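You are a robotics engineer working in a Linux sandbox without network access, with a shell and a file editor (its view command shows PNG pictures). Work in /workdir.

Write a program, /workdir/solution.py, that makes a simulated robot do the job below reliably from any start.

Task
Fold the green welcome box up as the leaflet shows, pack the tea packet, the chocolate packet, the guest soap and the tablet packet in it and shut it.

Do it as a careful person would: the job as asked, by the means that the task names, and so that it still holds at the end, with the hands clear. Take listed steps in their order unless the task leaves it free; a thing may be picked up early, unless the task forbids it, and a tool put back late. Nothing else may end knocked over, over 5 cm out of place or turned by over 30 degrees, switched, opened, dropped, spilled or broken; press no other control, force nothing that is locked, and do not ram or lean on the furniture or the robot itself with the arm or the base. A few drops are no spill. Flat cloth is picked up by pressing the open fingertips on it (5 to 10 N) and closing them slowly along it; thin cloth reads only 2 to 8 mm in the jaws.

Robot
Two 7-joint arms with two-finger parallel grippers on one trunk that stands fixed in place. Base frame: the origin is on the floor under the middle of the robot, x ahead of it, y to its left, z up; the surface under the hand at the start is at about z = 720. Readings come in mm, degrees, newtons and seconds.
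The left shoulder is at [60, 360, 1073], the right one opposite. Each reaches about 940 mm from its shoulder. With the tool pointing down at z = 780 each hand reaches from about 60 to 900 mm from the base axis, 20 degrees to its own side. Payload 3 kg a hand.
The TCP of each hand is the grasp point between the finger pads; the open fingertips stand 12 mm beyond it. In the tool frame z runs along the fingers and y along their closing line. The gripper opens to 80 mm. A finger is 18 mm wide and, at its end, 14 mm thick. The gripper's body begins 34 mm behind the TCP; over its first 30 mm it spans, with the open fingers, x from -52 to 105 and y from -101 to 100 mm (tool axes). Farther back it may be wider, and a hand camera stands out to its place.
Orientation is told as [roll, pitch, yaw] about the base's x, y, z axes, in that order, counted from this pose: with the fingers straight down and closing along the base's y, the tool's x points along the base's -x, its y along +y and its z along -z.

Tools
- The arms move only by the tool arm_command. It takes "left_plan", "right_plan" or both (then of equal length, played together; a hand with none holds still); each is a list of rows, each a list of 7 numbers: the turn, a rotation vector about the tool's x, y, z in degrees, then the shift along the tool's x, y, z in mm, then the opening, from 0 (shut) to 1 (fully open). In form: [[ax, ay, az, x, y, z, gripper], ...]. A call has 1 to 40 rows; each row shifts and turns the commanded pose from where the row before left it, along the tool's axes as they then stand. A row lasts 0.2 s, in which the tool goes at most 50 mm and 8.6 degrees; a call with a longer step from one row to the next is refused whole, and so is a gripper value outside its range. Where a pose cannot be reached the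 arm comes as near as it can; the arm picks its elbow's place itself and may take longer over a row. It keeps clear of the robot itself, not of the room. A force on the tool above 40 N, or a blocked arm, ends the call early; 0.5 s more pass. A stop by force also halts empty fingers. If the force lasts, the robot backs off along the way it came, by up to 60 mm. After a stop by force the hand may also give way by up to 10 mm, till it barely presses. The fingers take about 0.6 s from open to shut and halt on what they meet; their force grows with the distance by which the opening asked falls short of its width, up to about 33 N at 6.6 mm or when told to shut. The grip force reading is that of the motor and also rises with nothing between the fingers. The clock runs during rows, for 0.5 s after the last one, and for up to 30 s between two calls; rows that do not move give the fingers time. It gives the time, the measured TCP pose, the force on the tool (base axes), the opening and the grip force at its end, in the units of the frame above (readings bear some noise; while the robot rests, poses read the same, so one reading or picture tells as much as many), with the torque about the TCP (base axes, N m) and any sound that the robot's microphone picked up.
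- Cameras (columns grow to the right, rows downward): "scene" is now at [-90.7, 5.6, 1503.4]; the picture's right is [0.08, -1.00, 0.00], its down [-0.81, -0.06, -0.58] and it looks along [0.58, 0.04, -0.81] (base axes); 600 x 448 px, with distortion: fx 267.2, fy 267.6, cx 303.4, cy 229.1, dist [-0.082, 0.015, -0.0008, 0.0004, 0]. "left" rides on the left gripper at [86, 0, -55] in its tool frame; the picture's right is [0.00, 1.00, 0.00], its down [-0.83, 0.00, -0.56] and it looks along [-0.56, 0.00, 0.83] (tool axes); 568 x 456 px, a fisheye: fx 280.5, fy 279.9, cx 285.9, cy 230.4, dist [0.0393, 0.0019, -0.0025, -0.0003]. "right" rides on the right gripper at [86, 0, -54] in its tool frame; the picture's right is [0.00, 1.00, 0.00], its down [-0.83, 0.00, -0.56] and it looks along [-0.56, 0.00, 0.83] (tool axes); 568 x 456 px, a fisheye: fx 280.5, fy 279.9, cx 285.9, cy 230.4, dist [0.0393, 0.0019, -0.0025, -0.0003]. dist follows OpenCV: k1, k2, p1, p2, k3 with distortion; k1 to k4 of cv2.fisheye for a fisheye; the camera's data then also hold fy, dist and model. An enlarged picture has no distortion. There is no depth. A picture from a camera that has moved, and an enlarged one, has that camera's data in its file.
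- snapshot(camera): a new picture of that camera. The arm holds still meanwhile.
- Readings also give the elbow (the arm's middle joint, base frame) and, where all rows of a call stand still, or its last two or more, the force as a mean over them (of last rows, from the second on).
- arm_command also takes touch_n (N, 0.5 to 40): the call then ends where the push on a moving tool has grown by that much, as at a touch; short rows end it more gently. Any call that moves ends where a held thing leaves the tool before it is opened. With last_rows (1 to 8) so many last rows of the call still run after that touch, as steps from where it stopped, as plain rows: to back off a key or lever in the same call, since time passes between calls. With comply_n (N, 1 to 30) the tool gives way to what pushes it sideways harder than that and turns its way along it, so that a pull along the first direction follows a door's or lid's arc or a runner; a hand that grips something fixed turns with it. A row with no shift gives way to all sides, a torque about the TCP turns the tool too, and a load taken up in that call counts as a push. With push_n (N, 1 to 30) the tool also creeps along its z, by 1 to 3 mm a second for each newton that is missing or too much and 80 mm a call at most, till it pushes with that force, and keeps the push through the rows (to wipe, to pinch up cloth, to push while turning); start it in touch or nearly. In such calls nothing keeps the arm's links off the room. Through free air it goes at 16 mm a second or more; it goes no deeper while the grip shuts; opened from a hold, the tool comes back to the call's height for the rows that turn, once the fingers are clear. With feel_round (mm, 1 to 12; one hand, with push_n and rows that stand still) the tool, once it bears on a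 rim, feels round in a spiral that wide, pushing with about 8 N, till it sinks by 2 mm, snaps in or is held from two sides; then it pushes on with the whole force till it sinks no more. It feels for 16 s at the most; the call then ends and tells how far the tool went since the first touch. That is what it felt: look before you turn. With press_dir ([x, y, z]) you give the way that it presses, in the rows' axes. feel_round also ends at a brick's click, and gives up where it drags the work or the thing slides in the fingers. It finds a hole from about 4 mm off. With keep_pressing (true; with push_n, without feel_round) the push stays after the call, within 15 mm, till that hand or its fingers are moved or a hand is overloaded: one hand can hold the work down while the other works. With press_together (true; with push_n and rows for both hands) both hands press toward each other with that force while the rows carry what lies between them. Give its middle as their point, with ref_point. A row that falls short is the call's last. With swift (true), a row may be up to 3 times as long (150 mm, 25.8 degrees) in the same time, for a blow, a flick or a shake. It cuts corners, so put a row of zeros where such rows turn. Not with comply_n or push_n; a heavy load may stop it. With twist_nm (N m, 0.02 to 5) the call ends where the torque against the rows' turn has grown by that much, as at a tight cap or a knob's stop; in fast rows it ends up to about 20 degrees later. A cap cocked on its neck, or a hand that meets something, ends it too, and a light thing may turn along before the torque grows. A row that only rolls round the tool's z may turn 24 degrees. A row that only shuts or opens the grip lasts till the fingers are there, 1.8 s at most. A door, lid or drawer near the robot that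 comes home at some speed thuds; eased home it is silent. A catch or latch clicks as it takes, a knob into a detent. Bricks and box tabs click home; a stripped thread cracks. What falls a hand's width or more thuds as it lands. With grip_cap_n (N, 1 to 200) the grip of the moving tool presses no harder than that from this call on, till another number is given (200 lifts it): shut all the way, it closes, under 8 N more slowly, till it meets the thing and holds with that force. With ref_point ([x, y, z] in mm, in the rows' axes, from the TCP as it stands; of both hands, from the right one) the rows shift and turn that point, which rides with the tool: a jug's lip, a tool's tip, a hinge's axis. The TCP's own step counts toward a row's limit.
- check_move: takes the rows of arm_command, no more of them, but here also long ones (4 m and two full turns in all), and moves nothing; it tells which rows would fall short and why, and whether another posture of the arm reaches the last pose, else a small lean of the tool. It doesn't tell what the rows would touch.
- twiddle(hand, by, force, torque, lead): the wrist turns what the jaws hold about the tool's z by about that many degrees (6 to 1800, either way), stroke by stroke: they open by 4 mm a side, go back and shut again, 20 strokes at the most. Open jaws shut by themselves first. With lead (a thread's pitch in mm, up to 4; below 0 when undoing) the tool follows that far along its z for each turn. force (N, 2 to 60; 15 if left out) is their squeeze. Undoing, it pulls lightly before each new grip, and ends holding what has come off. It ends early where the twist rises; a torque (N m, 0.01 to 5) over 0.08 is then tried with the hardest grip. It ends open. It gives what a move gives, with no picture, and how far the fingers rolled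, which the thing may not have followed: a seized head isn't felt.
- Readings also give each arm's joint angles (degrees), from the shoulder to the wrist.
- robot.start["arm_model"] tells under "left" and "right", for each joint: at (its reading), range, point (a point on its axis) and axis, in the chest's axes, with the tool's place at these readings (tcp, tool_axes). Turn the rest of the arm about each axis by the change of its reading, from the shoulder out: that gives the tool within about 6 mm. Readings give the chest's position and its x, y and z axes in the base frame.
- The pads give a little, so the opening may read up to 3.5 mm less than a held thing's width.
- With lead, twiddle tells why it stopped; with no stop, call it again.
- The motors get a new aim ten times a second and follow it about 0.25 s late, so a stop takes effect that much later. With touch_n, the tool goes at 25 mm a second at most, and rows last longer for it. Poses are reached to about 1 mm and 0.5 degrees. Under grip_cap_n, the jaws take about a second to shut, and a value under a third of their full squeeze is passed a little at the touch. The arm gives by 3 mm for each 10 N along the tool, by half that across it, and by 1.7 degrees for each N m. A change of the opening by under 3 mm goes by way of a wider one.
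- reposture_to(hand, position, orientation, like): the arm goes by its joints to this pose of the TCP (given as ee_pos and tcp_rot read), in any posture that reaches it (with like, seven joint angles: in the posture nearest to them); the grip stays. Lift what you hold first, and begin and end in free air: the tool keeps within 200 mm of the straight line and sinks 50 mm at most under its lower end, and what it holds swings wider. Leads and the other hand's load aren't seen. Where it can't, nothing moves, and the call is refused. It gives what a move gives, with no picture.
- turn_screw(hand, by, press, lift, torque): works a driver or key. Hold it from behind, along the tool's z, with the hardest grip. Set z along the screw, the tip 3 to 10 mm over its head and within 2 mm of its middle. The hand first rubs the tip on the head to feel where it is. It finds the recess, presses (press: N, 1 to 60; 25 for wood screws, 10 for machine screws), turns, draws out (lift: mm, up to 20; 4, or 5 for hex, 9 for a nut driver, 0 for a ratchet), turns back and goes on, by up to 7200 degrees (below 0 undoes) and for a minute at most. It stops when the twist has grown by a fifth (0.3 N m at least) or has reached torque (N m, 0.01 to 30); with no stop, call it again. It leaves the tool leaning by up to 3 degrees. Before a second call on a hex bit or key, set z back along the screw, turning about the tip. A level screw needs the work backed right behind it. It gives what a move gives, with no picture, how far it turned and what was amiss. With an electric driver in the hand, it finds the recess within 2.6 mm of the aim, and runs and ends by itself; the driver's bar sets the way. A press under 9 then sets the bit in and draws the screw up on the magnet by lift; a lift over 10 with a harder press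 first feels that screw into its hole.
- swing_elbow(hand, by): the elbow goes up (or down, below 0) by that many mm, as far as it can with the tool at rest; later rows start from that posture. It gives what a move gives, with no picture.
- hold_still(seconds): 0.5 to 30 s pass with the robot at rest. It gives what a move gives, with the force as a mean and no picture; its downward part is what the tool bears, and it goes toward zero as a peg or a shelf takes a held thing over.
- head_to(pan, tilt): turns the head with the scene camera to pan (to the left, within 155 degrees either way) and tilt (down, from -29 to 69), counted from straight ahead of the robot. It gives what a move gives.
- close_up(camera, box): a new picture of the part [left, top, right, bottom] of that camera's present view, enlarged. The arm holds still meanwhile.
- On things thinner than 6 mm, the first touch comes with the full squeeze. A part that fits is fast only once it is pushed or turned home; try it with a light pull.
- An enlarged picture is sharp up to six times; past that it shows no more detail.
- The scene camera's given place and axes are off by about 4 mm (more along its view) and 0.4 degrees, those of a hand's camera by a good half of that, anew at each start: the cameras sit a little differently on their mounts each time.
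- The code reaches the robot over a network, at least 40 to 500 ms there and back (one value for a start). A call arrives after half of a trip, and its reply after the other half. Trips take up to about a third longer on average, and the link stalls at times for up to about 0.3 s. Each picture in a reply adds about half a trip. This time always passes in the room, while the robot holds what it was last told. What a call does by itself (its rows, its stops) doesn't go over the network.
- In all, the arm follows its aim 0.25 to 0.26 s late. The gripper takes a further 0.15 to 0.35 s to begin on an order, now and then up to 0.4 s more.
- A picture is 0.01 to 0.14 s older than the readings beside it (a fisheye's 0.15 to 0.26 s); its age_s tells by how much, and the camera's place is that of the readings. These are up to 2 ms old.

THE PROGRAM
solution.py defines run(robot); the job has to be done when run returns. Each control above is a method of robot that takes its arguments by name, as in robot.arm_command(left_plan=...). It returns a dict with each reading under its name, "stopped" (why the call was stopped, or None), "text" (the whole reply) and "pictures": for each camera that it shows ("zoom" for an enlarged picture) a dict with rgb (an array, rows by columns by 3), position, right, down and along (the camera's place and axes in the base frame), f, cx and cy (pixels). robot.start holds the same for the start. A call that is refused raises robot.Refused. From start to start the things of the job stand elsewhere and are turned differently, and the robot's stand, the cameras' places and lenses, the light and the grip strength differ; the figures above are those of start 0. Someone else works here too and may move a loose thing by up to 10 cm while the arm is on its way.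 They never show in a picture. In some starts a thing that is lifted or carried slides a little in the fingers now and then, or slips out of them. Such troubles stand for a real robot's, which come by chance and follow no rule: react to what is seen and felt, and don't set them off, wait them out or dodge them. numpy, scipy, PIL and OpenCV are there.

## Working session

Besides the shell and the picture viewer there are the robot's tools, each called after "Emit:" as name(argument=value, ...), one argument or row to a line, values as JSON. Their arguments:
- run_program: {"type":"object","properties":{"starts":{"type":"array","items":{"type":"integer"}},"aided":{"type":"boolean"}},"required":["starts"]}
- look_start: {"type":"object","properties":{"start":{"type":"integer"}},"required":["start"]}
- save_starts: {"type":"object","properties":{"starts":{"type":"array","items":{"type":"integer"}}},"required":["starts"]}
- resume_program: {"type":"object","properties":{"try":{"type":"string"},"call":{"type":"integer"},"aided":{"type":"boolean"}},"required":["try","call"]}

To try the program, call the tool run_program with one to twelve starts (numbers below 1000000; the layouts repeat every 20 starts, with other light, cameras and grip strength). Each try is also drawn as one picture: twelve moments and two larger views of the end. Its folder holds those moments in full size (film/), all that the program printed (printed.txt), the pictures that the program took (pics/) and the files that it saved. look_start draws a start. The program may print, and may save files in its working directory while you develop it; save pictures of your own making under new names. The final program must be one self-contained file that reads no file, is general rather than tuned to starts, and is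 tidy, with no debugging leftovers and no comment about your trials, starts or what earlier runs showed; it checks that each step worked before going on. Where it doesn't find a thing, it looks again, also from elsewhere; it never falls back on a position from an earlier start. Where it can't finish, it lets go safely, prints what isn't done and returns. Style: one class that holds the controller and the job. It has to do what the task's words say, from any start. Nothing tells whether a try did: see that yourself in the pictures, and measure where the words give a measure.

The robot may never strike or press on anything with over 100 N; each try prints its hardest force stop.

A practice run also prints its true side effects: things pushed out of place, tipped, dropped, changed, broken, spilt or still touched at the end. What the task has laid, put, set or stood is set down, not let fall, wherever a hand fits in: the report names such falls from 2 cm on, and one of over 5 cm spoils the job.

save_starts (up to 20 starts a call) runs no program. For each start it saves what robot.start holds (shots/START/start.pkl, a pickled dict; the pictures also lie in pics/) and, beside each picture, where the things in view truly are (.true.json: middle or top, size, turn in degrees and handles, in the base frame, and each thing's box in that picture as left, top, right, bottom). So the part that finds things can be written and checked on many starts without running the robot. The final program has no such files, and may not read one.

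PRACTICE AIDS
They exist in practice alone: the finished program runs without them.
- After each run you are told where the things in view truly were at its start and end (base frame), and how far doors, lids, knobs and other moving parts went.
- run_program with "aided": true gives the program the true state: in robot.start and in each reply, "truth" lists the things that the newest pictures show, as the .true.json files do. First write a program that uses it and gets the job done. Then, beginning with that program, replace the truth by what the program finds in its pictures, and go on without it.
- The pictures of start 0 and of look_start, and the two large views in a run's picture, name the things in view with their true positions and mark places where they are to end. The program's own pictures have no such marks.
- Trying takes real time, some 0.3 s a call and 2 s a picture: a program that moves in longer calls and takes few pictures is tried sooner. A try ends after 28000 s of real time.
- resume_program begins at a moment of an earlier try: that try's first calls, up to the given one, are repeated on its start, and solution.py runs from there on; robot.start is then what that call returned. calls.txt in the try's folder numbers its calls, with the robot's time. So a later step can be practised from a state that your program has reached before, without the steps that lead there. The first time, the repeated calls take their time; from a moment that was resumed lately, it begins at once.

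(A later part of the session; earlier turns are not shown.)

```bash
cd /workdir/dev; cat src/a_head.py src/b_pictures.py
```

```text
"""Folds the green welcome box from its flat blank, packs the four packets and shuts it.

Lengths are in mm and angles in degrees. The box frame has its origin on the table under the
middle of the bottom panel, u toward the lid, v to the left and z up. A side is +1 (left) or -1
(right): hand poses are written for the left hand and mirrored for the right one. A pose is
(position, axes, finger gap), and None leaves that part as it is.
"""
from collections import Counter
from functools import partial
from itertools import permutations

import cv2
import numpy as np
from scipy.optimize import nnls
from scipy.spatial.transform import Rotation

LEFT, RIGHT = 1, -1
HAND = {LEFT: "left", RIGHT: "right"}
TABLE = 720.0
UP = np.array([0.0, 0.0, 1.0])
FINGERS_DOWN = np.diag([-1.0, 1.0, -1.0])
STAY = (None, None, None)
TIP = (0, 0, 12)
HAND_CAMERA = (86, 0, -55)
SURE_MATCH = 0.6
FOLDING_X = 465.0  # both arms reach every side of the box here

# Joint angles near which the arm has room for each kind of work.
POSTURES = {
    "plain": (10, -15, -5, 149, 0, 45, 10),
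    "bottom hold": (-13, 62, 56, 119, -48, 52, -108),
    "side hold": (19, 14, 5, 147, 58, 20, -122),
    "front edge": (22, 13, 18, 148, 16, 14, -65),
    "front push": (56, 24, 3, 154, -14, 2, 74),
    "flap edge": (56, 14, -21, 120, 6, 48, 31),
    "ears": (50, 22, -36, 142, 79, 47, -132),
    "side edge": (-24, 8, 37, 152, -14, 22, -64),
    "pinch": (22, 13, 18, 148, 16, 14, -65),
    "inward pinch": (2, 13, 39, 153, 29, 10, 102),
    "leaning pinch": (-11, 18, 50, 150, 39, 6, -92),
    "lid push": (20, 15, 10, 130, 0, 40, 20),
    "roll": (-23, 25, 36, 149, 41, 8, -31),
    "wing": (24, 20, -13, 135, 85, 62, 30),
    "flap": (24, 8, -13, 137, 81, 61, 41),
    "lid clamp": (30, 14, -18, 138, 88, 56, 34),
    "backstop": (-13, 50, 48, 99, -8, 64, -142),
    "tuck": (66, 8, -14, 144, 55, 7, 13),
}

# Ways to pinch the front wall: where along it (v), the hand's outward lean and its yaw.
GRIPS = {"pinch": (45, 10, -90), "leaning pinch": (62, 22, -90), "inward pinch": (73, 15, 90)}

# The way of a fingertip round the ears: (u, v, z) and the hand's lean (back, out, yaw).
BACK_EAR = [(76, 190, 45, 0, 35, -75), (76, 136, 30, 0, 35, -75), (52, 140, 28, 0, 30, -74),
            (38, 136, 31, 0, 29, -67), (26, 126, 32, 0, 27, -56), (18, 113, 32, 0, 23, -44),
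            (15, 97, 32, -1, 20, -32), (17, 82, 32, -4, 17, -20), (25, 66, 35, -8, 20, -8)]
BETWEEN_EARS = [(26, 150, 50, 0, 27, -56), (10, 180, 110, 0, 27, -30), (-85, 180, 90, -18, 30, 20)]
FRONT_EAR = [(-85, 175, 50, -18, 30, 20), (-82, 131, 28, -18, 30, 20), (-63, 130, 32, -15, 30, 18),
             (-51, 125, 34, -11, 30, 16), (-41, 116, 37, -7, 30, 13), (-31, 105, 38, -3, 30, 5),
             (-20, 93, 38, 0, 30, 0), (-19, 80, 38, 0, 30, 0), (-26, 67, 36, 0, 30, 0)]
AFTER_EARS = [(-22, 120, 42, 0, 30, 0), (-22, 150, 110, 0, 20, 0)]

# The way of a fingertip behind a wing: the wing's bend, the distance from its crease, the hand's turn.
WING = [(-25, 40, 0), (0, 36, 0), (20, 36, 0), (40, 36, 4), (60, 36, 10), (80, 36, 16), (100, 36, 22),
        (110, 37, 26), (120, 28, 28), (134, 28, 28)]

# name: (length, width, height), in the order of packing.
PACKETS = {
    "tea packet": (70, 50, 22),
    "chocolate packet": (80, 42, 17),
    "guest soap": (62, 40, 19),
    "tablet packet": (78, 34, 18),
}

# The colour of each packet as a range of (hue, saturation, value); the soap has none.
TINTS = {
    "tea packet": ((18, 150, 50), (32, 255, 255)),
    "chocolate packet": ((150, 110, 30), (184, 255, 255)),
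    "tablet packet": ((88, 110, 30), (103, 255, 255)),
}

# The panels of the blank: parent, hinge (u for the middle ones, v for those at the sides) and
# outline (the left half for the middle ones).
MIDDLE_PANELS = {
    "bottom": (None, 0, [(-56.5, 98.3), (56.5, 98.3)]),
    "front": ("bottom", -56.5, [(-104, 0), (-107, 8), (-114.9, 11), (-114.9, 95), (-56.5, 95)]),
    "back": ("bottom", 56.5, [(56.5, 95), (115.5, 95)]),
    "lid": ("back", 115.5, [(115.5, 87), (225, 87)]),
    "flap": ("lid", 225, [(225, 81), (255, 81), (266, 78), (274, 70), (277, 59)]),
}
SIDE_PANELS = {
    "front ear": ("front", 95, [(-59.5, 95), (-59.5, 146), (-98, 146), (-112, 122), (-112, 95)]),
    "back ear": ("back", 95, [(59.5, 95), (59.5, 146), (98, 146), (112, 122), (112, 95)]),
    "wing": ("lid", 87, [(118, 87), (122, 100), (130, 111), (145, 124), (163, 135), (199, 135), (217, 87)]),
    "outer": ("bottom", 98.3, [(-56.5, 98.3), (-56.5, 157.4), (56.5, 157.4), (56.5, 98.3)]),
    "top": ("outer", 157.4, [(-52.5, 157.4), (-52.5, 164.2), (52.5, 164.2), (52.5, 157.4)]),
    "inner": ("top", 164.2, [(-52.5, 164.2), (-50.5, 219.2), (50.5, 219.2), (52.5, 164.2)]),
}

# What is not green on a panel: height over it, outline and how much green is left there.
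LID_PRINT = [(-2, [(162, -33), (139, 13), (162, 33)], 0), (-2, [(170, -58), (170, 58), (186, 58), (186, -58)], 0.5)]
CONTENTS = [(40, [(-42, -58), (-42, 58), (36, 58), (36, -58)], 0.3)]

# The hull of the flat blank, and the point about which it turns in the least room.
BLANK_HULL = np.array([(-115, -146), (-55, -224), (55, -224), (277, -81),
                       (277, 81), (55, 224), (-55, 224), (-115, 146)], float)
BLANK_MIDDLE = np.array([56.0, 0.0])
FRICTION_RADIUS = 140.0

# Where a fingertip can push the flat blank: a point of its edge and the edge's inward normals.
PUSH_POINTS = [(np.array([u, v * side]), np.array(normals) * (1, side)) for side in HAND for u, v, normals in (
    (56.5, 145.5, [(-1, 0), (0, -1)]), (-56.5, 145.5, [(1, 0), (0, -1)]), (-114.9, 85, [(1, 0)]),
    (180, 135, [(0, -1)]), (245, 81, [(0, -1)]), (277.4, 45, [(-1, 0)]))]


def sin(angle):
    return np.sin(np.radians(angle))


def cos(angle):
    return np.cos(np.radians(angle))


def vec(*values):
    return np.array(values, float)


def spin(axes, *angles):
    """The product of turns about the named axes, taken from left to right."""
    result = np.eye(3)
    for axis, angle in zip(axes, angles):
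        i, j = {"x": (1, 2), "y": (2, 0), "z": (0, 1)}[axis]
        factor = np.eye(3)
        factor[[i, i, j, j], [i, j, i, j]] = cos(angle), -sin(angle), sin(angle), cos(angle)
        result = result @ factor
    return result


def lean(back=0, out=0, yaw=0):
    """A hand turned by yaw whose wrist leans toward the lid (back) and to its own side (out)."""
    return spin("yxz", back, -out, yaw)


def steps(start, end, size):
    """Values from just after start up to end, no more than size apart."""
    return np.linspace(start, end, int(np.ceil(abs(end - start) / size)) + 1)[1:]


def wrap(angle, period=360):
    return (angle + period / 2) % period - period / 2


def chain(lengths, bends):
    """The far end (outward, upward) and the slope of panels hinged one after the other."""
    slopes = np.cumsum(bends)
    return np.dot(lengths, cos(slopes)), np.dot(lengths, sin(slopes)), slopes[-1]


def placed(points, place):
    """Points of a thing's own plane, on the table where the thing lies at (x, y, yaw)."""
    return np.asarray(points, float) @ spin("z", place[2])[:2, :2].T + place[:2]


def rectangle(half_length, half_width):
    return np.array([(-1, -1), (1, -1), (1, 1), (-1, 1)]) * vec(half_length, half_width)


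def overlap(first, second):
    """Whether two convex outlines share some area."""
    return cv2.intersectConvexConvex(np.float32(first), np.float32(second))[0] > 1

def list_panels():
    """All panels, parents first: parent, hinge axis and offset, outline and which edges are cut."""
    panels = {}
    for name, (parent, hinge, half) in MIDDLE_PANELS.items():
        panels[name] = parent, 0, hinge, np.vstack([half, np.array(half[::-1]) * (1, -1)])
    for side in HAND:
        for name, (parent, hinge, outline) in SIDE_PANELS.items():
            parent = (parent, side) if parent in SIDE_PANELS else parent
            panels[name, side] = parent, 1, hinge * side, np.array(outline) * (1, side)
    for name, (parent, axis, hinge, outline) in panels.items():
        cut = np.ones(len(outline), bool)
        for other, (other_parent, other_axis, other_hinge, *_) in panels.items():
            if name in (other, other_parent) and other_parent:
                on_hinge = outline[:, other_axis] == other_hinge
                cut &= ~(on_hinge & np.roll(on_hinge, -1))
        panels[name] = parent, axis, hinge, outline, cut
    return panels


PANELS = list_panels()
CREASES = list(PANELS)[1:]


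def project(picture, points):
    """The pixels at which a picture without distortion shows these points."""
    local = (points - picture["position"]) @ np.transpose([picture[axis] for axis in ("right", "down", "along")])
    return local[..., :2] / np.maximum(local[..., 2:], 1) * picture["f"] + (picture["cx"], picture["cy"])


def corrected(picture, error):
    """The picture with its camera shifted by error[:3] and turned by error[3:] about the folding place."""
    turn, pivot = spin("xyz", *error[3:]), vec(FOLDING_X, 0, TABLE)
    return dict(picture, position=pivot + error[:3] + turn @ (picture["position"] - pivot),
                **{axis: turn @ picture[axis] for axis in ("right", "down", "along")})


def overhead(picture, place, reach, height=0, cell=2):
    """The picture redrawn as a map of a level square about a place, and the (x, y) of its cells."""
    ticks = np.arange(-reach, reach + 1, cell)
    spots = placed(np.dstack(np.meshgrid(ticks, ticks, indexing="ij")), place)
    pixels = project(picture, np.dstack([spots, np.full(spots.shape[:2], TABLE + height)]))
    return cv2.remap(picture["rgb"], np.float32(pixels), None, cv2.INTER_LINEAR, None, cv2.BORDER_REPLICATE), spots


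def greenness(rgb):
    red, green, blue = np.float32(rgb).transpose(2, 0, 1)
    return np.clip(np.minimum((green - red) / (green + red + 12) / 0.1 - 0.2,
                              (green - blue) / (green + blue + 12) / 0.06 + 0.5), 0, 1)


def tinted(rgb, name):
    hsv = cv2.cvtColor(rgb, cv2.COLOR_RGB2HSV)
    hsv[..., 0][hsv[..., 0] < 5] += 180
    return np.float32(cv2.inRange(hsv, *TINTS[name]) > 0)


def panel_frames(place, bends):
    """For each panel, the turn and the shift that take its flat outline into the base frame."""
    frames = {None: (spin("z", place[2]), vec(*place[:2], TABLE + 1.5))}
    for name, (parent, axis, hinge, _, _) in PANELS.items():
        turn = spin("yx"[axis], bends.get(name, 0) * np.sign(hinge) * (-1, 1)[axis])
        pivot = np.eye(3)[axis] * hinge
        above, origin = frames[parent]
        frames[name] = above @ turn, above @ (pivot - turn @ pivot) + origin
    return frames


def draw_box(picture, place, bends, packed=False, zoom=2):
    """How green each pixel of the picture would be with the box at this place and bent like this."""
    frames = panel_frames(place, bends)
    layers = []
    for name, (_, _, _, outline, cut) in PANELS.items():
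        turn, origin = frames[name]
        facing = np.sign((picture["position"] - origin) @ turn[:, 2])
        middle = outline @ turn[:, :2].T + origin
        near, far = middle + 1.5 * facing * turn[:, 2], middle - 1.5 * facing * turn[:, 2]
        edges = np.stack([near, far, np.roll(far, -1, 0), np.roll(near, -1, 0)], 1)
        shapes = [(edges[~cut], 1), (edges[cut], 0.15), (near[None], 1)]
        marks = LID_PRINT if name == "lid" else CONTENTS if name == "bottom" and packed else []
        shapes += [(np.array([[(u, v, height) for u, v in mark]]) @ turn.T + origin, green)
                   for height, mark, green in marks if height * facing > 0]
        layers.append((((near - picture["position"]) @ picture["along"]).min(), shapes))
    canvas = np.zeros(np.int32(zoom * np.array(picture["rgb"].shape[:2])), np.uint8)
    for _, shapes in sorted(layers, key=lambda layer: -layer[0]):
        for polygons, green in shapes:
            pixels = np.rint(((project(picture, polygons) + 0.5) * zoom - 0.5) * 16).astype(np.int32)
            cv2.fillPoly(canvas, list(pixels), int(255 * green), shift=4)
    return canvas


def mismatch(picture, drawing, scale):
    """The difference between a drawing and the picture's green, blurred to a scale."""
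    size = picture["green"].shape[1] // scale, picture["green"].shape[0] // scale
    drawn, seen, counts = (cv2.resize(image, size, interpolation=cv2.INTER_AREA)
                           for image in (drawing, picture["green"], picture["counts"]))
    return cv2.GaussianBlur((drawn / np.float32(255) - seen) * counts, (0, 0), 1).ravel() * scale ** 1.5


def fit(residual, start, nudges, stiffness=0.0, scales=(8, 4, 2)):
    """Gauss-Newton from coarse to fine; stiffness holds each value toward its start."""
    values = np.array(start, float)
    springs = np.diag(np.broadcast_to(stiffness, values.shape) ** 2)
    for scale in scales:
        for _ in range(5):
            now = residual(values, scale)
            slopes = np.array([residual(values + nudge, scale) - residual(values - nudge, scale)
                               for nudge in np.diag(nudges) * scale / 2]) / (np.array(nudges)[:, None] * scale)
            change = -np.linalg.lstsq(slopes @ slopes.T + springs, slopes @ now + springs @ (values - start))[0]
            change /= max(1, np.abs(change / nudges).max() / scale / 4)
            values = min((values + share * change for share in (0, 0.4, 1, 2)),
                         key=lambda trial: np.sum(residual(trial, scale) ** 2) + (trial - start) @ springs @ (trial - start))
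            if np.abs(change / nudges).max() < 0.1 * scale:
                break
    return values


def match_packet(picture, name, spot, reach, allowed=lambda spots: 1):
    """The score and the place of the best match for a packet within reach of a spot of the table."""
    length, width, height = PACKETS[name]
    best = 0, None
    for yaw in range(0, 180, 4):
        score = 1
        for level in (0, height):
            view, spots = overhead(picture, vec(*spot[:2], yaw), reach + 50, level)
            colours = cv2.GaussianBlur(np.log(np.float32(view) + 20), (0, 0), 0.6)
            toward_camera = placed(picture["position"][:2] - spots, vec(0, 0, -yaw))
            for axis, (apart, long) in enumerate(((length, width), (width, length))):
                contrast = np.minimum(np.linalg.norm(np.gradient(colours, axis=axis), axis=2) / 0.12, 1)
                line = cv2.blur(contrast, (long // 2, 1)[::1 - 2 * axis]) + 0.01
                low, high = np.roll(line, apart // 4, axis), np.roll(line, apart // 4 - apart // 2, axis)
                score *= low * high if level else 0.2 + 0.8 * np.where(toward_camera[..., axis] < 0, low, high)
        top, around = (width // 2, length // 2), (width // 2 + 12, length // 2 + 12)
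        shares = {other: cv2.blur(tinted(view, other), around if other == name else top) for other in TINTS}
        if name in TINTS:
            own = np.minimum(shares.pop(name) / 0.06, 1)
        else:
            own = cv2.blur(view[..., 1], top) > 0.65 * np.median(view[..., 1])
        foreign = sum(shares.values()) + cv2.blur(greenness(view), top) / 3
        score = (score ** 0.2 * own * np.maximum(1 - 4 * foreign, 0) * allowed(spots))[25:-25, 25:-25]
        row, column = np.unravel_index(score.argmax(), score.shape)
        if score[row, column] > best[0]:
            best = score[row, column], vec(*spots[row + 25, column + 25], yaw)
    return best
```

```bash
cd /workdir/dev; cat src/c_motion.py src/d_sight.py
```

```text
class BoxPacker:
    """The controller of both arms and the job of folding, packing and shutting the box."""

    def __init__(self, robot):
        self.robot = robot
        self.reading = robot.start
        self.arms = {side: robot.start["arm_model"][HAND[side]] for side in HAND}
        self.aim = {}
        self.pressing = set()
        self.clicks = 0
        for side in HAND:
            self.aim[side] = (*self.measured(side), min(80.0, self.gap(side)))
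        self.posture = dict.fromkeys(HAND, "plain")
        self.place = None  # the box's (x, y, yaw)
        self.bends = dict.fromkeys(CREASES, 0.0)
        self.packets = {}  # the (x, y, yaw) of each packet on the table
        self.locked = set()  # the sides whose inner wall is home
        self.cleared = False
        self.packed = []
        self.stacks = {side: [] for side in HAND}
        self.table_edge = None
        self.leaflet = None  # a point of its foot and the direction away from the robot
        self.head_view = None
        self.head_error = np.zeros(6)
        self.other_green = None  # a head picture and what is green in it besides the box

    # ---- Moving the arms

    def measured(self, side):
        roll, pitch, yaw = self.reading[HAND[side] + "_tcp_rot"]
        return vec(*self.reading[HAND[side] + "_ee_pos"]), spin("zyx", yaw, pitch, roll) @ FINGERS_DOWN

    def gap(self, side):
        return self.reading[HAND[side] + "_grip_width"]

    def force(self, side):
        return vec(*self.reading[HAND[side] + "_force"])

    def sync(self, side):
        """Takes the measured pose as the one from which the next move starts."""
        self.aim[side] = (*self.measured(side), self.aim[side][2])

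    def move_both(self, paths, step=40, turn=8, **options):
        """Takes each hand through its list of poses; tells whether a touch or a slip ended it."""
        tracks = {side: [self.aim[side]] for side in paths}
        for poses in zip(*paths.values()):
            legs, count = {}, 1
            for side, pose in zip(paths, poses):
                start = tracks[side][-1]
                end = [old if new is None else new for old, new in zip(start, pose)]
                twist = Rotation.from_matrix(start[1].T @ end[1]).as_rotvec()
                legs[side] = start, end, twist
                rows = max(np.linalg.norm(end[0] - start[0]) / step, np.degrees(np.linalg.norm(twist)) / turn)
                count = max(count, int(np.ceil(rows - 1e-6)))
            for side, (start, end, twist) in legs.items():
                tracks[side] += [(start[0] + t * (end[0] - start[0]),
                                  start[1] @ Rotation.from_rotvec(t * twist).as_matrix(),
                                  start[2] + t * (end[2] - start[2])) for t in steps(0, count, 1) / count]
        self.pressing -= set(paths)
        for first in range(0, len(next(iter(tracks.values()))) - 1, 40):
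            plans = {}
            for side, track in tracks.items():
                part = track[first:first + 41]
                plans[HAND[side] + "_plan"] = [
                    np.r_[Rotation.from_matrix(a[1].T @ b[1]).as_rotvec(degrees=True),
                          a[1].T @ (b[0] - a[0]), np.clip(b[2] / 80, 0, 1)].tolist()
                    for a, b in zip(part, part[1:])]
            self.reading = self.robot.arm_command(**plans, **options)
            self.clicks += self.reading["text"].count("click")
            stop = self.reading["stopped"]
            for side, track in tracks.items():
                self.aim[side] = track[first:first + 41][-1]
                if stop or "push_n" in options:
                    self.sync(side)
            if stop and "touch_n" not in options and "left the tool" not in stop:
                raise RuntimeError(stop)
            if stop:
                return True
        return False

    def move(self, side, path, **options):
        return self.move_both({side: path}, **options)

    def shift(self, side, offset, **options):
        return self.move(side, [(self.aim[side][0] + offset, None, None)], **options)

    def grip(self, side, gap, **options):
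        self.move(side, [(None, None, gap)], **options)

    def settle(self, side, pose, **options):
        """Moves to a pose and takes out the error that is left."""
        self.move(side, [pose, STAY], **options)
        self.sync(side)
        self.move(side, [pose, STAY], **options)

    def wait(self, seconds):
        self.reading = self.robot.hold_still(seconds=seconds)

    def push(self, side, path, newtons, direction, **options):
        """Follows a path while pushing along a direction of the base frame."""
        along = self.aim[side][1].T @ direction
        self.move(side, path, push_n=float(newtons), press_dir=along.tolist(), **options)

    def press(self, side, newtons, forward=0, path=(STAY,) * 3, **options):
        """Presses down, and toward the lid by forward, and keeps pressing."""
        self.sync(side)
        wanted = self.axes() @ vec(forward, 0, -newtons)
        fingers = self.aim[side][1][:, 2]
        direction = wanted + (wanted @ fingers) * fingers  # the arm gives twice as much along the fingers
        direction /= np.linalg.norm(direction)
        self.push(side, path, wanted @ direction, direction, keep_pressing=True, **options)
        self.pressing.add(side)

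    def ease(self, side):
        """Takes a kept push away gently."""
        if side in self.pressing:
            self.push(side, [STAY] * 3, 3, -UP)

    def joint_pose(self, side, joints):
        """The tool's position, axes and Jacobian at these joint angles (radians)."""
        model = self.arms[side]
        chest = vec(*self.reading["chest position"])
        axes, points = np.array(model["axis"]), np.array(model["point"]) + chest
        turns = Rotation.from_rotvec(axes * (joints - np.radians(model["at"]))[:, None]).as_matrix()
        turned, moved = np.eye(3), np.zeros(3)
        for i, point in enumerate(points.copy()):
            axes[i], points[i] = turned @ axes[i], turned @ point + moved
            moved = moved + turned @ (point - turns[i] @ point)
            turned = turned @ turns[i]
        tool = turned @ (model["tcp"] + chest) + moved
        jacobian = np.vstack([np.cross(axes, tool - points).T / 300, axes.T])
        return tool, turned @ np.transpose(model["tool_axes"]), jacobian

    def joints_for(self, side, position, axes, joints, rounds=6):
        """The joint angles near the given ones that put the tool at this pose."""
        for _ in range(rounds):
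            now, now_axes, jacobian = self.joint_pose(side, joints)
            error = np.r_[(position - now) / 300, Rotation.from_matrix(axes @ now_axes.T).as_rotvec()]
            if np.abs(error).max() < 1e-4:
                break
            change = jacobian.T @ np.linalg.solve(jacobian @ jacobian.T + 1e-4 * np.eye(6), error)
            joints = joints + change * min(1, 0.3 / np.abs(change).max())
            joints = np.clip(joints, *np.radians(self.arms[side]["range"]).T)
        return joints

    def park(self, *sides):
        """Takes hands up and aside, out of the head camera's view of the box."""
        paths = {}
        for side in sides:
            self.ease(side)
            self.sync(side)
            now, rest = self.aim[side][0], vec(480, 330 * side, 980)
            if np.linalg.norm(now - rest) > 10:
                paths[side] = [(vec(*now[:2], max(now[2], 880)), None, None), (rest, None, None)]
        if paths:
            self.move_both(paths, step=49)

    def reach(self, side, pose, posture):
        """Changes the arm's posture at its resting place, then comes down to a pose from above."""
        self.park(side)
        position, axes, gap = pose
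        rest, above = vec(480, 330 * side, 980), vec(*position[:2], max(position[2], 880))
        joints = self.joints_for(side, position, axes, np.radians(POSTURES[posture]), rounds=40)
        for start, end in ((position, above), (above, rest)):
            for point in np.linspace(start, end, int(np.linalg.norm(end - start) / 10) + 2):
                joints = self.joints_for(side, point, axes, joints)
        angles = Rotation.from_matrix(axes @ FINGERS_DOWN).as_euler("xyz", degrees=True)
        self.reading = self.robot.reposture_to(hand=HAND[side], position=rest.tolist(),
                                               orientation=angles.tolist(), like=np.degrees(joints).tolist())
        self.posture[side] = posture
        self.sync(side)
        if self.reading["stopped"]:
            raise RuntimeError(self.reading["stopped"])
        self.move(side, [(above, axes, gap), pose], step=49)

    def straighten(self, side):
        """Brings an arm back to its plain posture, fingers down."""
        if self.posture[side] != "plain":
            self.reach(side, (vec(480, 330 * side, 980), FINGERS_DOWN, 80), "plain")

    def withdraw(self, side, gap=None, distance=70):
        """Opens the fingers to a gap, if one is given, and draws the hand back along them."""
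        self.ease(side)
        if gap is not None:
            self.grip(side, gap, grip_cap_n=200)
        self.sync(side)
        self.shift(side, -distance * self.aim[side][1][:, 2], step=15)

    def let_go(self):
        """Gets both hands off whatever they touch and back to their resting places."""
        for side in sorted(HAND, key=lambda side: side in self.pressing):
            for _ in range(3):
                try:
                    self.sync(side)
                    if self.aim[side][0][2] < 960:
                        self.withdraw(side, min(80, self.gap(side) + 24))
                    self.park(side)
                    break
                except (RuntimeError, self.robot.Refused):
                    self.pressing.discard(side)

    def axes(self):
        return spin("z", self.place[2])

    def on_table(self, point):
        """A point of the box frame in the base frame."""
        return vec(*self.place[:2], TABLE) + self.axes() @ point

    def toward(self, side, direction):
        """A direction of the box frame, mirrored to a side, in the base frame."""
        return self.axes() @ (direction * vec(1, side, 1))

    def pose(self, side, point, turn, gap, part=TIP):
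        """The pose that puts a part of the hand (tool axes) at a point of the box frame."""
        mirror = np.diag([1.0, side, 1.0])
        axes = self.axes() @ mirror @ turn @ mirror @ FINGERS_DOWN
        return self.on_table(mirror @ point) - axes @ mirror @ part, axes, gap

    def part_at(self, side, part=TIP):
        """Where in the box frame, mirrored to the left side, a part of the hand is."""
        mirror = np.diag([1.0, side, 1.0])
        position, axes = self.measured(side)
        return mirror @ self.axes().T @ (position + axes @ mirror @ part - self.on_table(np.zeros(3)))

    @staticmethod
    def upright(spot, height, yaw, gap):
        """The pose with the fingers straight down and their tips this high over a spot of the table."""
        return vec(spot[0], spot[1], TABLE + height + 12), spin("z", yaw) @ FINGERS_DOWN, gap

    # ---- Looking

    def close_up(self, camera, box):
        picture = self.robot.close_up(camera=camera, box=[int(edge) for edge in box])["pictures"]["zoom"]
        green = greenness(picture["rgb"])
        return dict(picture, green=green, counts=np.ones_like(green))

    def head_look(self, spot, half_width):
        """An enlarged head picture about a spot of the table, with the leaflet's green left out."""
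        middle = project(self.head_view, vec(*spot, TABLE))
        half = vec(half_width, 0.75 * half_width)
        middle = np.clip(middle, half, self.head_view["rgb"].shape[1::-1] - half)
        picture = self.close_up("scene", np.r_[middle - half, middle + half])
        if self.other_green:
            earlier, mask = self.other_green
            rows, columns = np.indices(picture["green"].shape)
            rays = np.dstack([columns - picture["cx"], rows - picture["cy"], np.full(rows.shape, picture["f"])])
            points = picture["position"] + rays @ [picture[axis] for axis in ("right", "down", "along")]
            picture["counts"] -= cv2.remap(mask, np.float32(project(earlier, points)), None, cv2.INTER_NEAREST)
        return corrected(picture, self.head_error)

    def raise_hands(self, spread=400):
        """Takes both hands out of the head camera's view of the whole table."""
        for side in HAND:
            self.straighten(side)
            self.sync(side)
        self.move_both({side: [(vec(*self.aim[side][0][:2], max(self.aim[side][0][2], 1000)), None, None),
                               (vec(430, spread * side, 1130), FINGERS_DOWN, 80)] for side in HAND}, step=49)

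    def misfit(self, picture, place, bends, scale=4):
        return np.sum(mismatch(picture, draw_box(picture, place, bends, bool(self.packed), 1), scale) ** 2)

    def guess_place(self, picture, bends, turns):
        """The best of the places, turned by these angles, that centre the box on the largest green patch."""
        view, spots = overhead(picture, vec(*self.place[:2], 0), 420, cell=4)
        _, labels, stats, _ = cv2.connectedComponentsWithStats(np.uint8(cv2.blur(greenness(view), (3, 3)) > 0.5))
        if len(stats) < 2:
            raise RuntimeError("the box is not in view")
        seen = spots[labels == 1 + stats[1:, cv2.CC_STAT_AREA].argmax()].mean(0)
        places = [self.place]
        for turn in turns:
            place = self.place + (0, 0, turn)
            drawn, _ = overhead(dict(picture, rgb=draw_box(picture, place, bends, zoom=1)),
                                vec(*self.place[:2], 0), 420, cell=4)
            places.append(place + np.r_[seen - spots[drawn > 0].mean(0), 0])
        return min(places, key=lambda place: self.misfit(picture, place, bends, 8))

    @staticmethod
    def fit_blank(picture, place):
        return fit(lambda values, scale: mismatch(picture, draw_box(picture, values, {}), scale), place, (1, 1, 0.3))

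    def look_at_box(self, expected=None):
        """Measures the box's place and bends, which lie between the last ones and those expected."""
        self.park(LEFT, RIGHT)
        last, expected = self.bends, {**self.bends, **(expected or {})}
        stages = [{name: last[name] + share * (expected[name] - last[name]) for name in CREASES}
                  for share in np.arange(0, 1.15, 0.1)]
        for _ in range(3):
            picture, before = self.head_look(self.place[:2] + (90, 0), 105), self.place
            bends = min(stages, key=lambda bends: self.misfit(picture, self.place, bends))
            place = self.guess_place(picture, bends, range(-60, 61, 10))
            bends = min(stages, key=lambda bends: self.misfit(picture, place, bends))
            names = [name for name in CREASES if not self.fixed(name)]

            def residual(values, scale):
                drawing = draw_box(picture, values[:3], {**bends, **dict(zip(names, values[3:]))}, bool(self.packed))
                return mismatch(picture, drawing, scale)

            values = fit(residual, np.r_[place, [bends[name] for name in names]],
                         [1, 1, 0.3] + [1.5] * len(names), [0, 0, 0] + [0.6] * len(names))
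            self.place, self.bends = values[:3], {**bends, **dict(zip(names, values[3:]))}
            if np.linalg.norm(self.place[:2] - before[:2]) < 25:
                break
        self.place[2] = wrap(self.place[2])

    def fixed(self, crease):
        """Whether a locked side wall holds this crease square."""
        if crease in ("front", "back"):
            return len(self.locked) == 2
        return isinstance(crease, tuple) and crease[0] != "wing" and crease[1] in self.locked

    def calibrate(self):
        """Takes the head camera's mounting error from two opposite hand-camera views of the blank."""
        for _ in range(4):
            middle = placed(BLANK_MIDDLE, self.place)
            before = self.fit_blank(self.head_look(middle, 100), self.place)
            views = []
            for yaws in ((50,), (-40, -130)):
                turns = [spin("zy", yaw, 15) @ FINGERS_DOWN for yaw in yaws]
                self.move(LEFT, [(vec(*middle, 1120) - axes @ HAND_CAMERA, axes, 80) for axes in turns] + [STAY],
                          step=49)
                views.append(self.fit_blank(self.close_up("left", (110, 20, 460, 285)), before))
            self.raise_hands()
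            picture, place = self.head_look(middle, 100), np.mean(views, 0)
            self.place = self.fit_blank(picture, self.guess_place(picture, {}, range(-60, 61, 10)))
            if np.abs(self.place - before).max() < 2 and np.abs(views[0] - views[1]).max() < 20:
                self.place = place
                self.head_error = fit(
                    lambda error, scale: mismatch(picture, draw_box(corrected(picture, error), place, {}), scale),
                    np.zeros(6), (1, 1, 1, 0.3, 0.3, 0.3), (0, 0, 0, 5, 5, 5))
                return
        raise RuntimeError("the cameras do not agree on where the blank lies")

    def find_table_edge(self, picture):
        view, spots = overhead(picture, vec(250, 0, 0), 200)
        dark = (view[..., 0] < 0.6 * np.percentile(view[..., 0], 80)) & (greenness(view) < 0.1)
        dark = cv2.blur(np.float32(dark), (5, 5)) > 0.9
        self.table_edge = np.percentile(np.where(dark, spots[..., 0], 0).max(0), 70) + 16

    def find_leaflet(self, picture):
        """Finds the leaflet by its two lowest drawings and by the dark line along its foot."""
        view, spots = overhead(picture, vec(700, -50, 0), 450, cell=3)
        _, labels, stats, _ = cv2.connectedComponentsWithStats(np.uint8(cv2.blur(greenness(view), (3, 3)) > 0.5))
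        patches = [spots[labels == label] for label, area in enumerate(stats[:, cv2.CC_STAT_AREA]) if 400 < area < 4000]
        lowest = sorted((patch.mean(0) for patch in patches), key=lambda middle: middle[0])[:2]
        if len(lowest) < 2:
            raise RuntimeError("the leaflet is not in view")
        across = lowest[0] - lowest[1]
        slant = -np.degrees(np.arctan(across[0] / across[1]))
        lines = []
        for yaw in slant + np.arange(-10, 11):
            view, spots = overhead(picture, vec(*np.mean(lowest, 0), yaw), 160)
            brightness = np.percentile(view[:80, :, 1], 70, axis=1)
            lines.append((brightness.min(), yaw, spots[brightness.argmin(), 80]))
        _, yaw, foot = min(lines, key=lambda line: line[0])
        self.leaflet = foot, vec(cos(yaw), sin(yaw))

    def open_table(self, spots):
        """Which of these spots are on the table, not under the leaflet and not taken by a known thing."""
        foot, away = self.leaflet
        free = ((spots - foot) @ away < -15) | (np.abs((spots - foot) @ (-away[1], away[0])) > 240)
        for place in self.packets.values():
            free &= np.linalg.norm(spots - place[:2], axis=2) > 36
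        if self.locked:
            free &= (np.abs(spots - self.place[:2]) > (75, 110)).any(2)
        return free & (spots[..., 0] > self.table_edge) & (spots[..., 0] < 900) & (np.abs(spots[..., 1]) < 600)

    def find_packets(self):
        """Finds the packets that are not yet in the box, the coloured ones first."""
        wanted = sorted((name for name in PACKETS if name not in self.packed), key=lambda name: name not in TINTS)
        self.packets = {}
        for spread in (400, 560):
            self.raise_hands(spread)
            pictures = {side: self.head_look((560, 290 * side), 110) for side in HAND}
            for name in (name for name in wanted if name not in self.packets):
                score, place = max((match_packet(picture, name, vec(580, 290 * side), 310, self.open_table)
                                    for side, picture in pictures.items()), key=lambda match: match[0])
                if score > SURE_MATCH:
                    self.packets[name] = place
            if len(self.packets) == len(wanted):
                return

    def survey(self):
        """Finds the blank, the table's edge and the leaflet."""
        self.raise_hands()
        self.reading = self.robot.head_to(pan=0, tilt=52)
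        self.head_view = self.robot.snapshot(camera="scene")["pictures"]["scene"]
        self.other_green, self.head_error = None, np.zeros(6)
        wide = self.head_look((500, 0), 170)
        self.place = vec(FOLDING_X, 0, 0)
        self.place = self.fit_blank(wide, self.guess_place(wide, {}, range(0, 360, 10)))
        blank = cv2.dilate(draw_box(wide, self.place, {}, zoom=1), np.ones((9, 9))) > 0
        self.other_green = wide, cv2.dilate(np.float32((wide["green"] > 0.3) & ~blank), np.ones((5, 5)))
        self.calibrate()
        self.find_table_edge(corrected(wide, self.head_error))
        self.find_leaflet(corrected(wide, self.head_error))
```

```bash
cd /workdir/dev; cat src/e_room.py src/f_packets.py
```

```text
    # ---- Making room

    def leaflet_room(self, points):
        """How far the nearest of these points of the table lies in front of the leaflet."""
        foot, away = self.leaflet
        return ((foot - points) @ away).min()

    def starting_place(self):
        """Where the blank leaves room for a finger both at its front edge and behind its flap."""
        foot, away = self.leaflet
        farthest = min((foot - vec(305, v)) @ away / away[0] for v in (-80, 80))
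        return vec(max(min(FOLDING_X, farthest - 12), self.table_edge + 128), 0, 0)

    def slide_path(self, goal):
        """The places of the flat blank on its way to the goal, clear of the leaflet."""
        start = vec(*self.place[:2], wrap(self.place[2]))
        first, last = placed(BLANK_MIDDLE, start), placed(BLANK_MIDDLE, goal)
        count = int(max(np.linalg.norm(last - first) / 12, abs(goal[2] - start[2]) / 3)) + 3
        path = [start]
        for t in steps(0, count, 1) / count:
            yaw = start[2] + t * (goal[2] - start[2])
            middle = first + t * (last - first)
            place = vec(*placed(-BLANK_MIDDLE, vec(*middle, yaw)), yaw)
            wanted = min(15, 150 * t + self.leaflet_room(placed(BLANK_HULL, start)))
            place[:2] -= self.leaflet[1] * max(0, wanted - self.leaflet_room(placed(BLANK_HULL, place)))
            path.append(place)
        return path

    @staticmethod
    def finger_beside(push_point, place, clearance):
        """The spot of the shut fingertips beside a push point of a blank that lies at this place."""
        point, normals = push_point
        in_room = placed(normals, vec(0, 0, place[2]))
        return placed(point, place) - (np.abs(in_room) @ (9, 14) + clearance) @ in_room

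    def pushable(self, pair, path):
        """How many steps of a path the left and the right fingertips can drive from two push points."""
        wrenches = []
        for point, normals in pair:
            arm = (point - BLANK_MIDDLE) / FRICTION_RADIUS
            for x, y in np.vstack([placed(normals, vec(0, 0, slant)) for slant in (-11, 11)]):
                wrenches.append((x, y, arm[0] * y - arm[1] * x, 0.06))  # the last term rules out squeezing
        for count, (now, then) in enumerate(zip(path, path[1:])):
            slide = placed(placed(BLANK_MIDDLE, then) - placed(BLANK_MIDDLE, now), vec(0, 0, -now[2]))
            twist = vec(*slide, FRICTION_RADIUS * np.radians(then[2] - now[2]))
            if nnls(np.transpose(wrenches), np.r_[twist, 0])[1] > 0.13 * np.linalg.norm(twist):
                return count
            for place in (now, then):
                left, right = spots = np.array([self.finger_beside(point, place, 0) for point in pair])
                if (left[1] - right[1] < 130 or np.linalg.norm(left - right) < 270 or left[1] < -20 or right[1] > 60
                        or spots[:, 0].min() < max(240, self.table_edge + 8) or self.leaflet_room(spots) < 40):
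                    return count
        return len(path) - 1

    def best_stroke(self):
        """The push points and the path that bring the blank nearest to its starting place."""
        goal = self.starting_place()
        yaw = wrap(self.place[2])
        middle, wanted = placed(BLANK_MIDDLE, self.place), placed(BLANK_MIDDLE, goal)
        strokes = []
        for end in (goal, vec(*placed(-BLANK_MIDDLE, vec(*middle, 0)), 0),
                    vec(*placed(-BLANK_MIDDLE, vec(*wanted, yaw)), yaw)):
            path = self.slide_path(end)
            for pair in permutations(PUSH_POINTS, 2):
                part = path[:self.pushable(pair, path) + 1]
                left_over = np.hypot(np.linalg.norm(placed(BLANK_MIDDLE, part[-1]) - wanted),
                                     FRICTION_RADIUS * np.radians(part[-1][2]))
                strokes.append((left_over - 2 * sum(len(normals) for _, normals in pair) * (len(part) > 1), pair, part))
        return min(strokes, key=lambda stroke: stroke[0])[1:]

    def slide_blank(self):
        """Pushes the flat blank by its edges, with the shut fingertips just over the table."""
        pair, path = self.best_stroke()
        if len(path) < 2:
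            raise RuntimeError("no way to push the blank")
        points = dict(zip((LEFT, RIGHT), pair))
        heights = {}

        def beside(side, place, clearance, height):
            return self.upright(self.finger_beside(points[side], place, clearance), height, 0, 0)

        self.move_both({side: [beside(side, path[0], 5, 160), beside(side, path[0], 5, 10), STAY] for side in HAND})
        for side in HAND:
            self.sync(side)
            self.move(side, [beside(side, path[0], 5, 5)])
            self.shift(side, -9 * UP, step=0.8, touch_n=1.5)
            heights[side] = self.measured(side)[0][2] - 12 - TABLE + 0.4
        if max(heights.values()) < 2.5:
            for first in range(0, len(path), 10):
                self.move_both({side: [beside(side, place, 1, heights[side]) for place in path[first:first + 10]]
                                for side in HAND}, step=14)
                for side in HAND:
                    self.sync(side)
            self.place = path[-1]
        self.move_both({side: [beside(side, self.place, 4, 3), beside(side, self.place, 4, 60)] for side in HAND})

    def footprint(self, name, place, margin_along=0, margin_across=0):
        length, width, _ = PACKETS[name]
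        return placed(rectangle(length / 2 + margin_along, width / 2 + margin_across), place)

    def in_the_way(self, name, place):
        """Whether a packet lying there would be met by the blank or by the hands that fold it."""
        outline = self.footprint(name, place, 35, 35)
        return abs(place[1]) < 305 or any(overlap(outline, placed(BLANK_HULL, blank))
                                          for blank in self.slide_path(self.starting_place())[::3])

    def free_spot(self, name):
        """The nearest place aside where a packet can lie and be picked up again."""
        now = self.packets[name]
        side = LEFT if now[1] > 0 else RIGHT
        spots = [vec(x, y * side, 0) for y in (345, 390, 435) for x in np.arange(self.table_edge + 90, 740, 15)]
        for spot in sorted(spots, key=lambda spot: np.linalg.norm(spot[:2] - now[:2])):
            crowded = any(overlap(self.footprint(name, spot, 15, 35), self.footprint(other, place))
                          or overlap(self.footprint(name, spot), self.footprint(other, place, 15, 35))
                          for other, place in self.packets.items() if other != name)
            by_leaflet = side == RIGHT and self.leaflet_room(spot[None, :2]) < 120
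            if not crowded and not by_leaflet and not self.in_the_way(name, spot):
                return spot
        raise RuntimeError(f"no free place for the {name}")

    # ---- Handling the packets

    def holds(self, side, name):
        return -5 < self.gap(side) - PACKETS[name][1] < 4

    def finger_room(self, name, opening):
        """Whether fingers opened this much wider than a packet clear the packets beside it."""
        fingers = placed(rectangle(12, PACKETS[name][1] / 2 + opening / 2 + 16), self.packets[name])
        return not any(overlap(fingers, self.footprint(other, place))
                       for other, place in self.packets.items() if other != name)

    def held_offset(self, side, name):
        """How far the middle of the held packet lies beyond the fingers, seen from the hand's camera."""
        position, axes = self.measured(side)
        picture = self.close_up(HAND[side], (160, 170, 410, 420))
        picture["position"] = picture["position"] - (position[2] - TABLE - PACKETS[name][2] - 1) * UP
        score, place = match_packet(picture, name, position, 36)
        return (position[:2] - place[:2]) @ axes[:2, 0] if score > 0.35 else 0.0

    def pick(self, name):
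        """Grips a packet by the middle of its long sides and returns the hand that holds it."""
        _, width, height = PACKETS[name]
        for _ in range(6):
            if name not in self.packets:
                self.find_packets()
            if name not in self.packets:
                break
            guess = self.packets.pop(name)
            side = LEFT if guess[1] > 0 else RIGHT
            if abs(self.aim[-side][0][1]) < 200:
                self.park(-side)
            self.straighten(side)
            self.sync(side)

            def over(place, tips, gap):
                return self.upright(place, tips, side * (wrap(side * place[2] + 30, 180) - 30), gap)

            self.move(side, [over(guess, 130, 80), STAY], step=49)
            score, place = match_packet(self.close_up(HAND[side], (120, 40, 450, 290)), name, guess, 100)
            if score < SURE_MATCH:
                continue
            self.packets[name] = place
            if np.linalg.norm(place[:2] - guess[:2]) > 30:
                continue
            gap = width + (16 if self.finger_room(name, 16) else 8)
            self.move(side, [over(place, height + 25, gap), over(place, height + 7, gap)])
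            self.sync(side)
            if not self.move(side, [over(place, height - 11, gap)], step=5, touch_n=5):
                self.grip(side, 0, grip_cap_n=20)
                if self.holds(side, name) and abs(self.held_offset(side, name)) < 7:
                    return side
            self.withdraw(side, gap, 90)
        raise RuntimeError(f"could not pick up the {name}")

    def carry(self, side, name, path):
        """Carries the held packet along a path, and gives up if it slips out on the way."""
        self.packets.pop(name, None)
        if self.move(side, path, step=30) or not self.holds(side, name):
            raise RuntimeError(f"the {name} slipped out of the fingers")

    def set_down(self, side, name, depth):
        """Lowers the held packet, by this much at most, until it stands, and lets it go."""
        self.sync(side)
        self.shift(side, -depth * UP, step=3, touch_n=2)
        held = self.holds(side, name)
        self.withdraw(side, PACKETS[name][1] + 7)
        if not held:
            raise RuntimeError(f"the {name} slipped out of the fingers")

    def put_aside(self, name):
        side = self.pick(name)
        spot, height = self.free_spot(name), PACKETS[name][2]
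        self.carry(side, name, [(self.aim[side][0] + 30 * UP, None, 0), self.upright(spot, height + 19, 0, 0),
                                self.upright(spot, height - 3, 0, 0)])
        self.set_down(side, name, 13)
        self.packets[name] = spot

    def clear_table(self):
        """Puts aside the packets that lie where the box is to be folded."""
        while True:
            self.find_packets()
            crowding = [name for name, place in self.packets.items() if self.in_the_way(name, place)]
            if not crowding:
                return
            while crowding:
                name = max(crowding, key=lambda name: (self.finger_room(name, 16), abs(self.packets[name][1])))
                self.put_aside(name)
                crowding = [other for other in crowding if other != name and other in self.packets]

    def pack(self, name):
        """Sets a packet down in the box, on the hand's own side and on top of what lies there."""
        _, width, height = PACKETS[name]
        side = self.pick(name)
        half = side if len(self.stacks[side]) < 2 else -side
        floor = 3 + sum(PACKETS[below][2] for below in self.stacks[half])
        across = (58 - width / 2) * half * side

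        def at(u, v, tips):
            return self.pose(side, vec(u, v, tips), lean(), 0)

        self.carry(side, name, [(self.aim[side][0] + 30 * UP, None, 0), at(-25, 290, height + 19),
                                at(-25, 200, height + 19), at(-25, 170, height + 66)])
        along = np.clip(-2 - self.held_offset(side, name), -20, 2)
        self.carry(side, name, [at(-20, across, height + 66), at(along, across, height + 66),
                                at(along, across, max(floor + height - 3, 27))])
        self.set_down(side, name, 8 + 6 * (floor > 3))
        self.stacks[half].append(name)
        self.packed.append(name)
        self.move(side, [self.pose(side, vec(-25, across, 130), lean(), None)])
```

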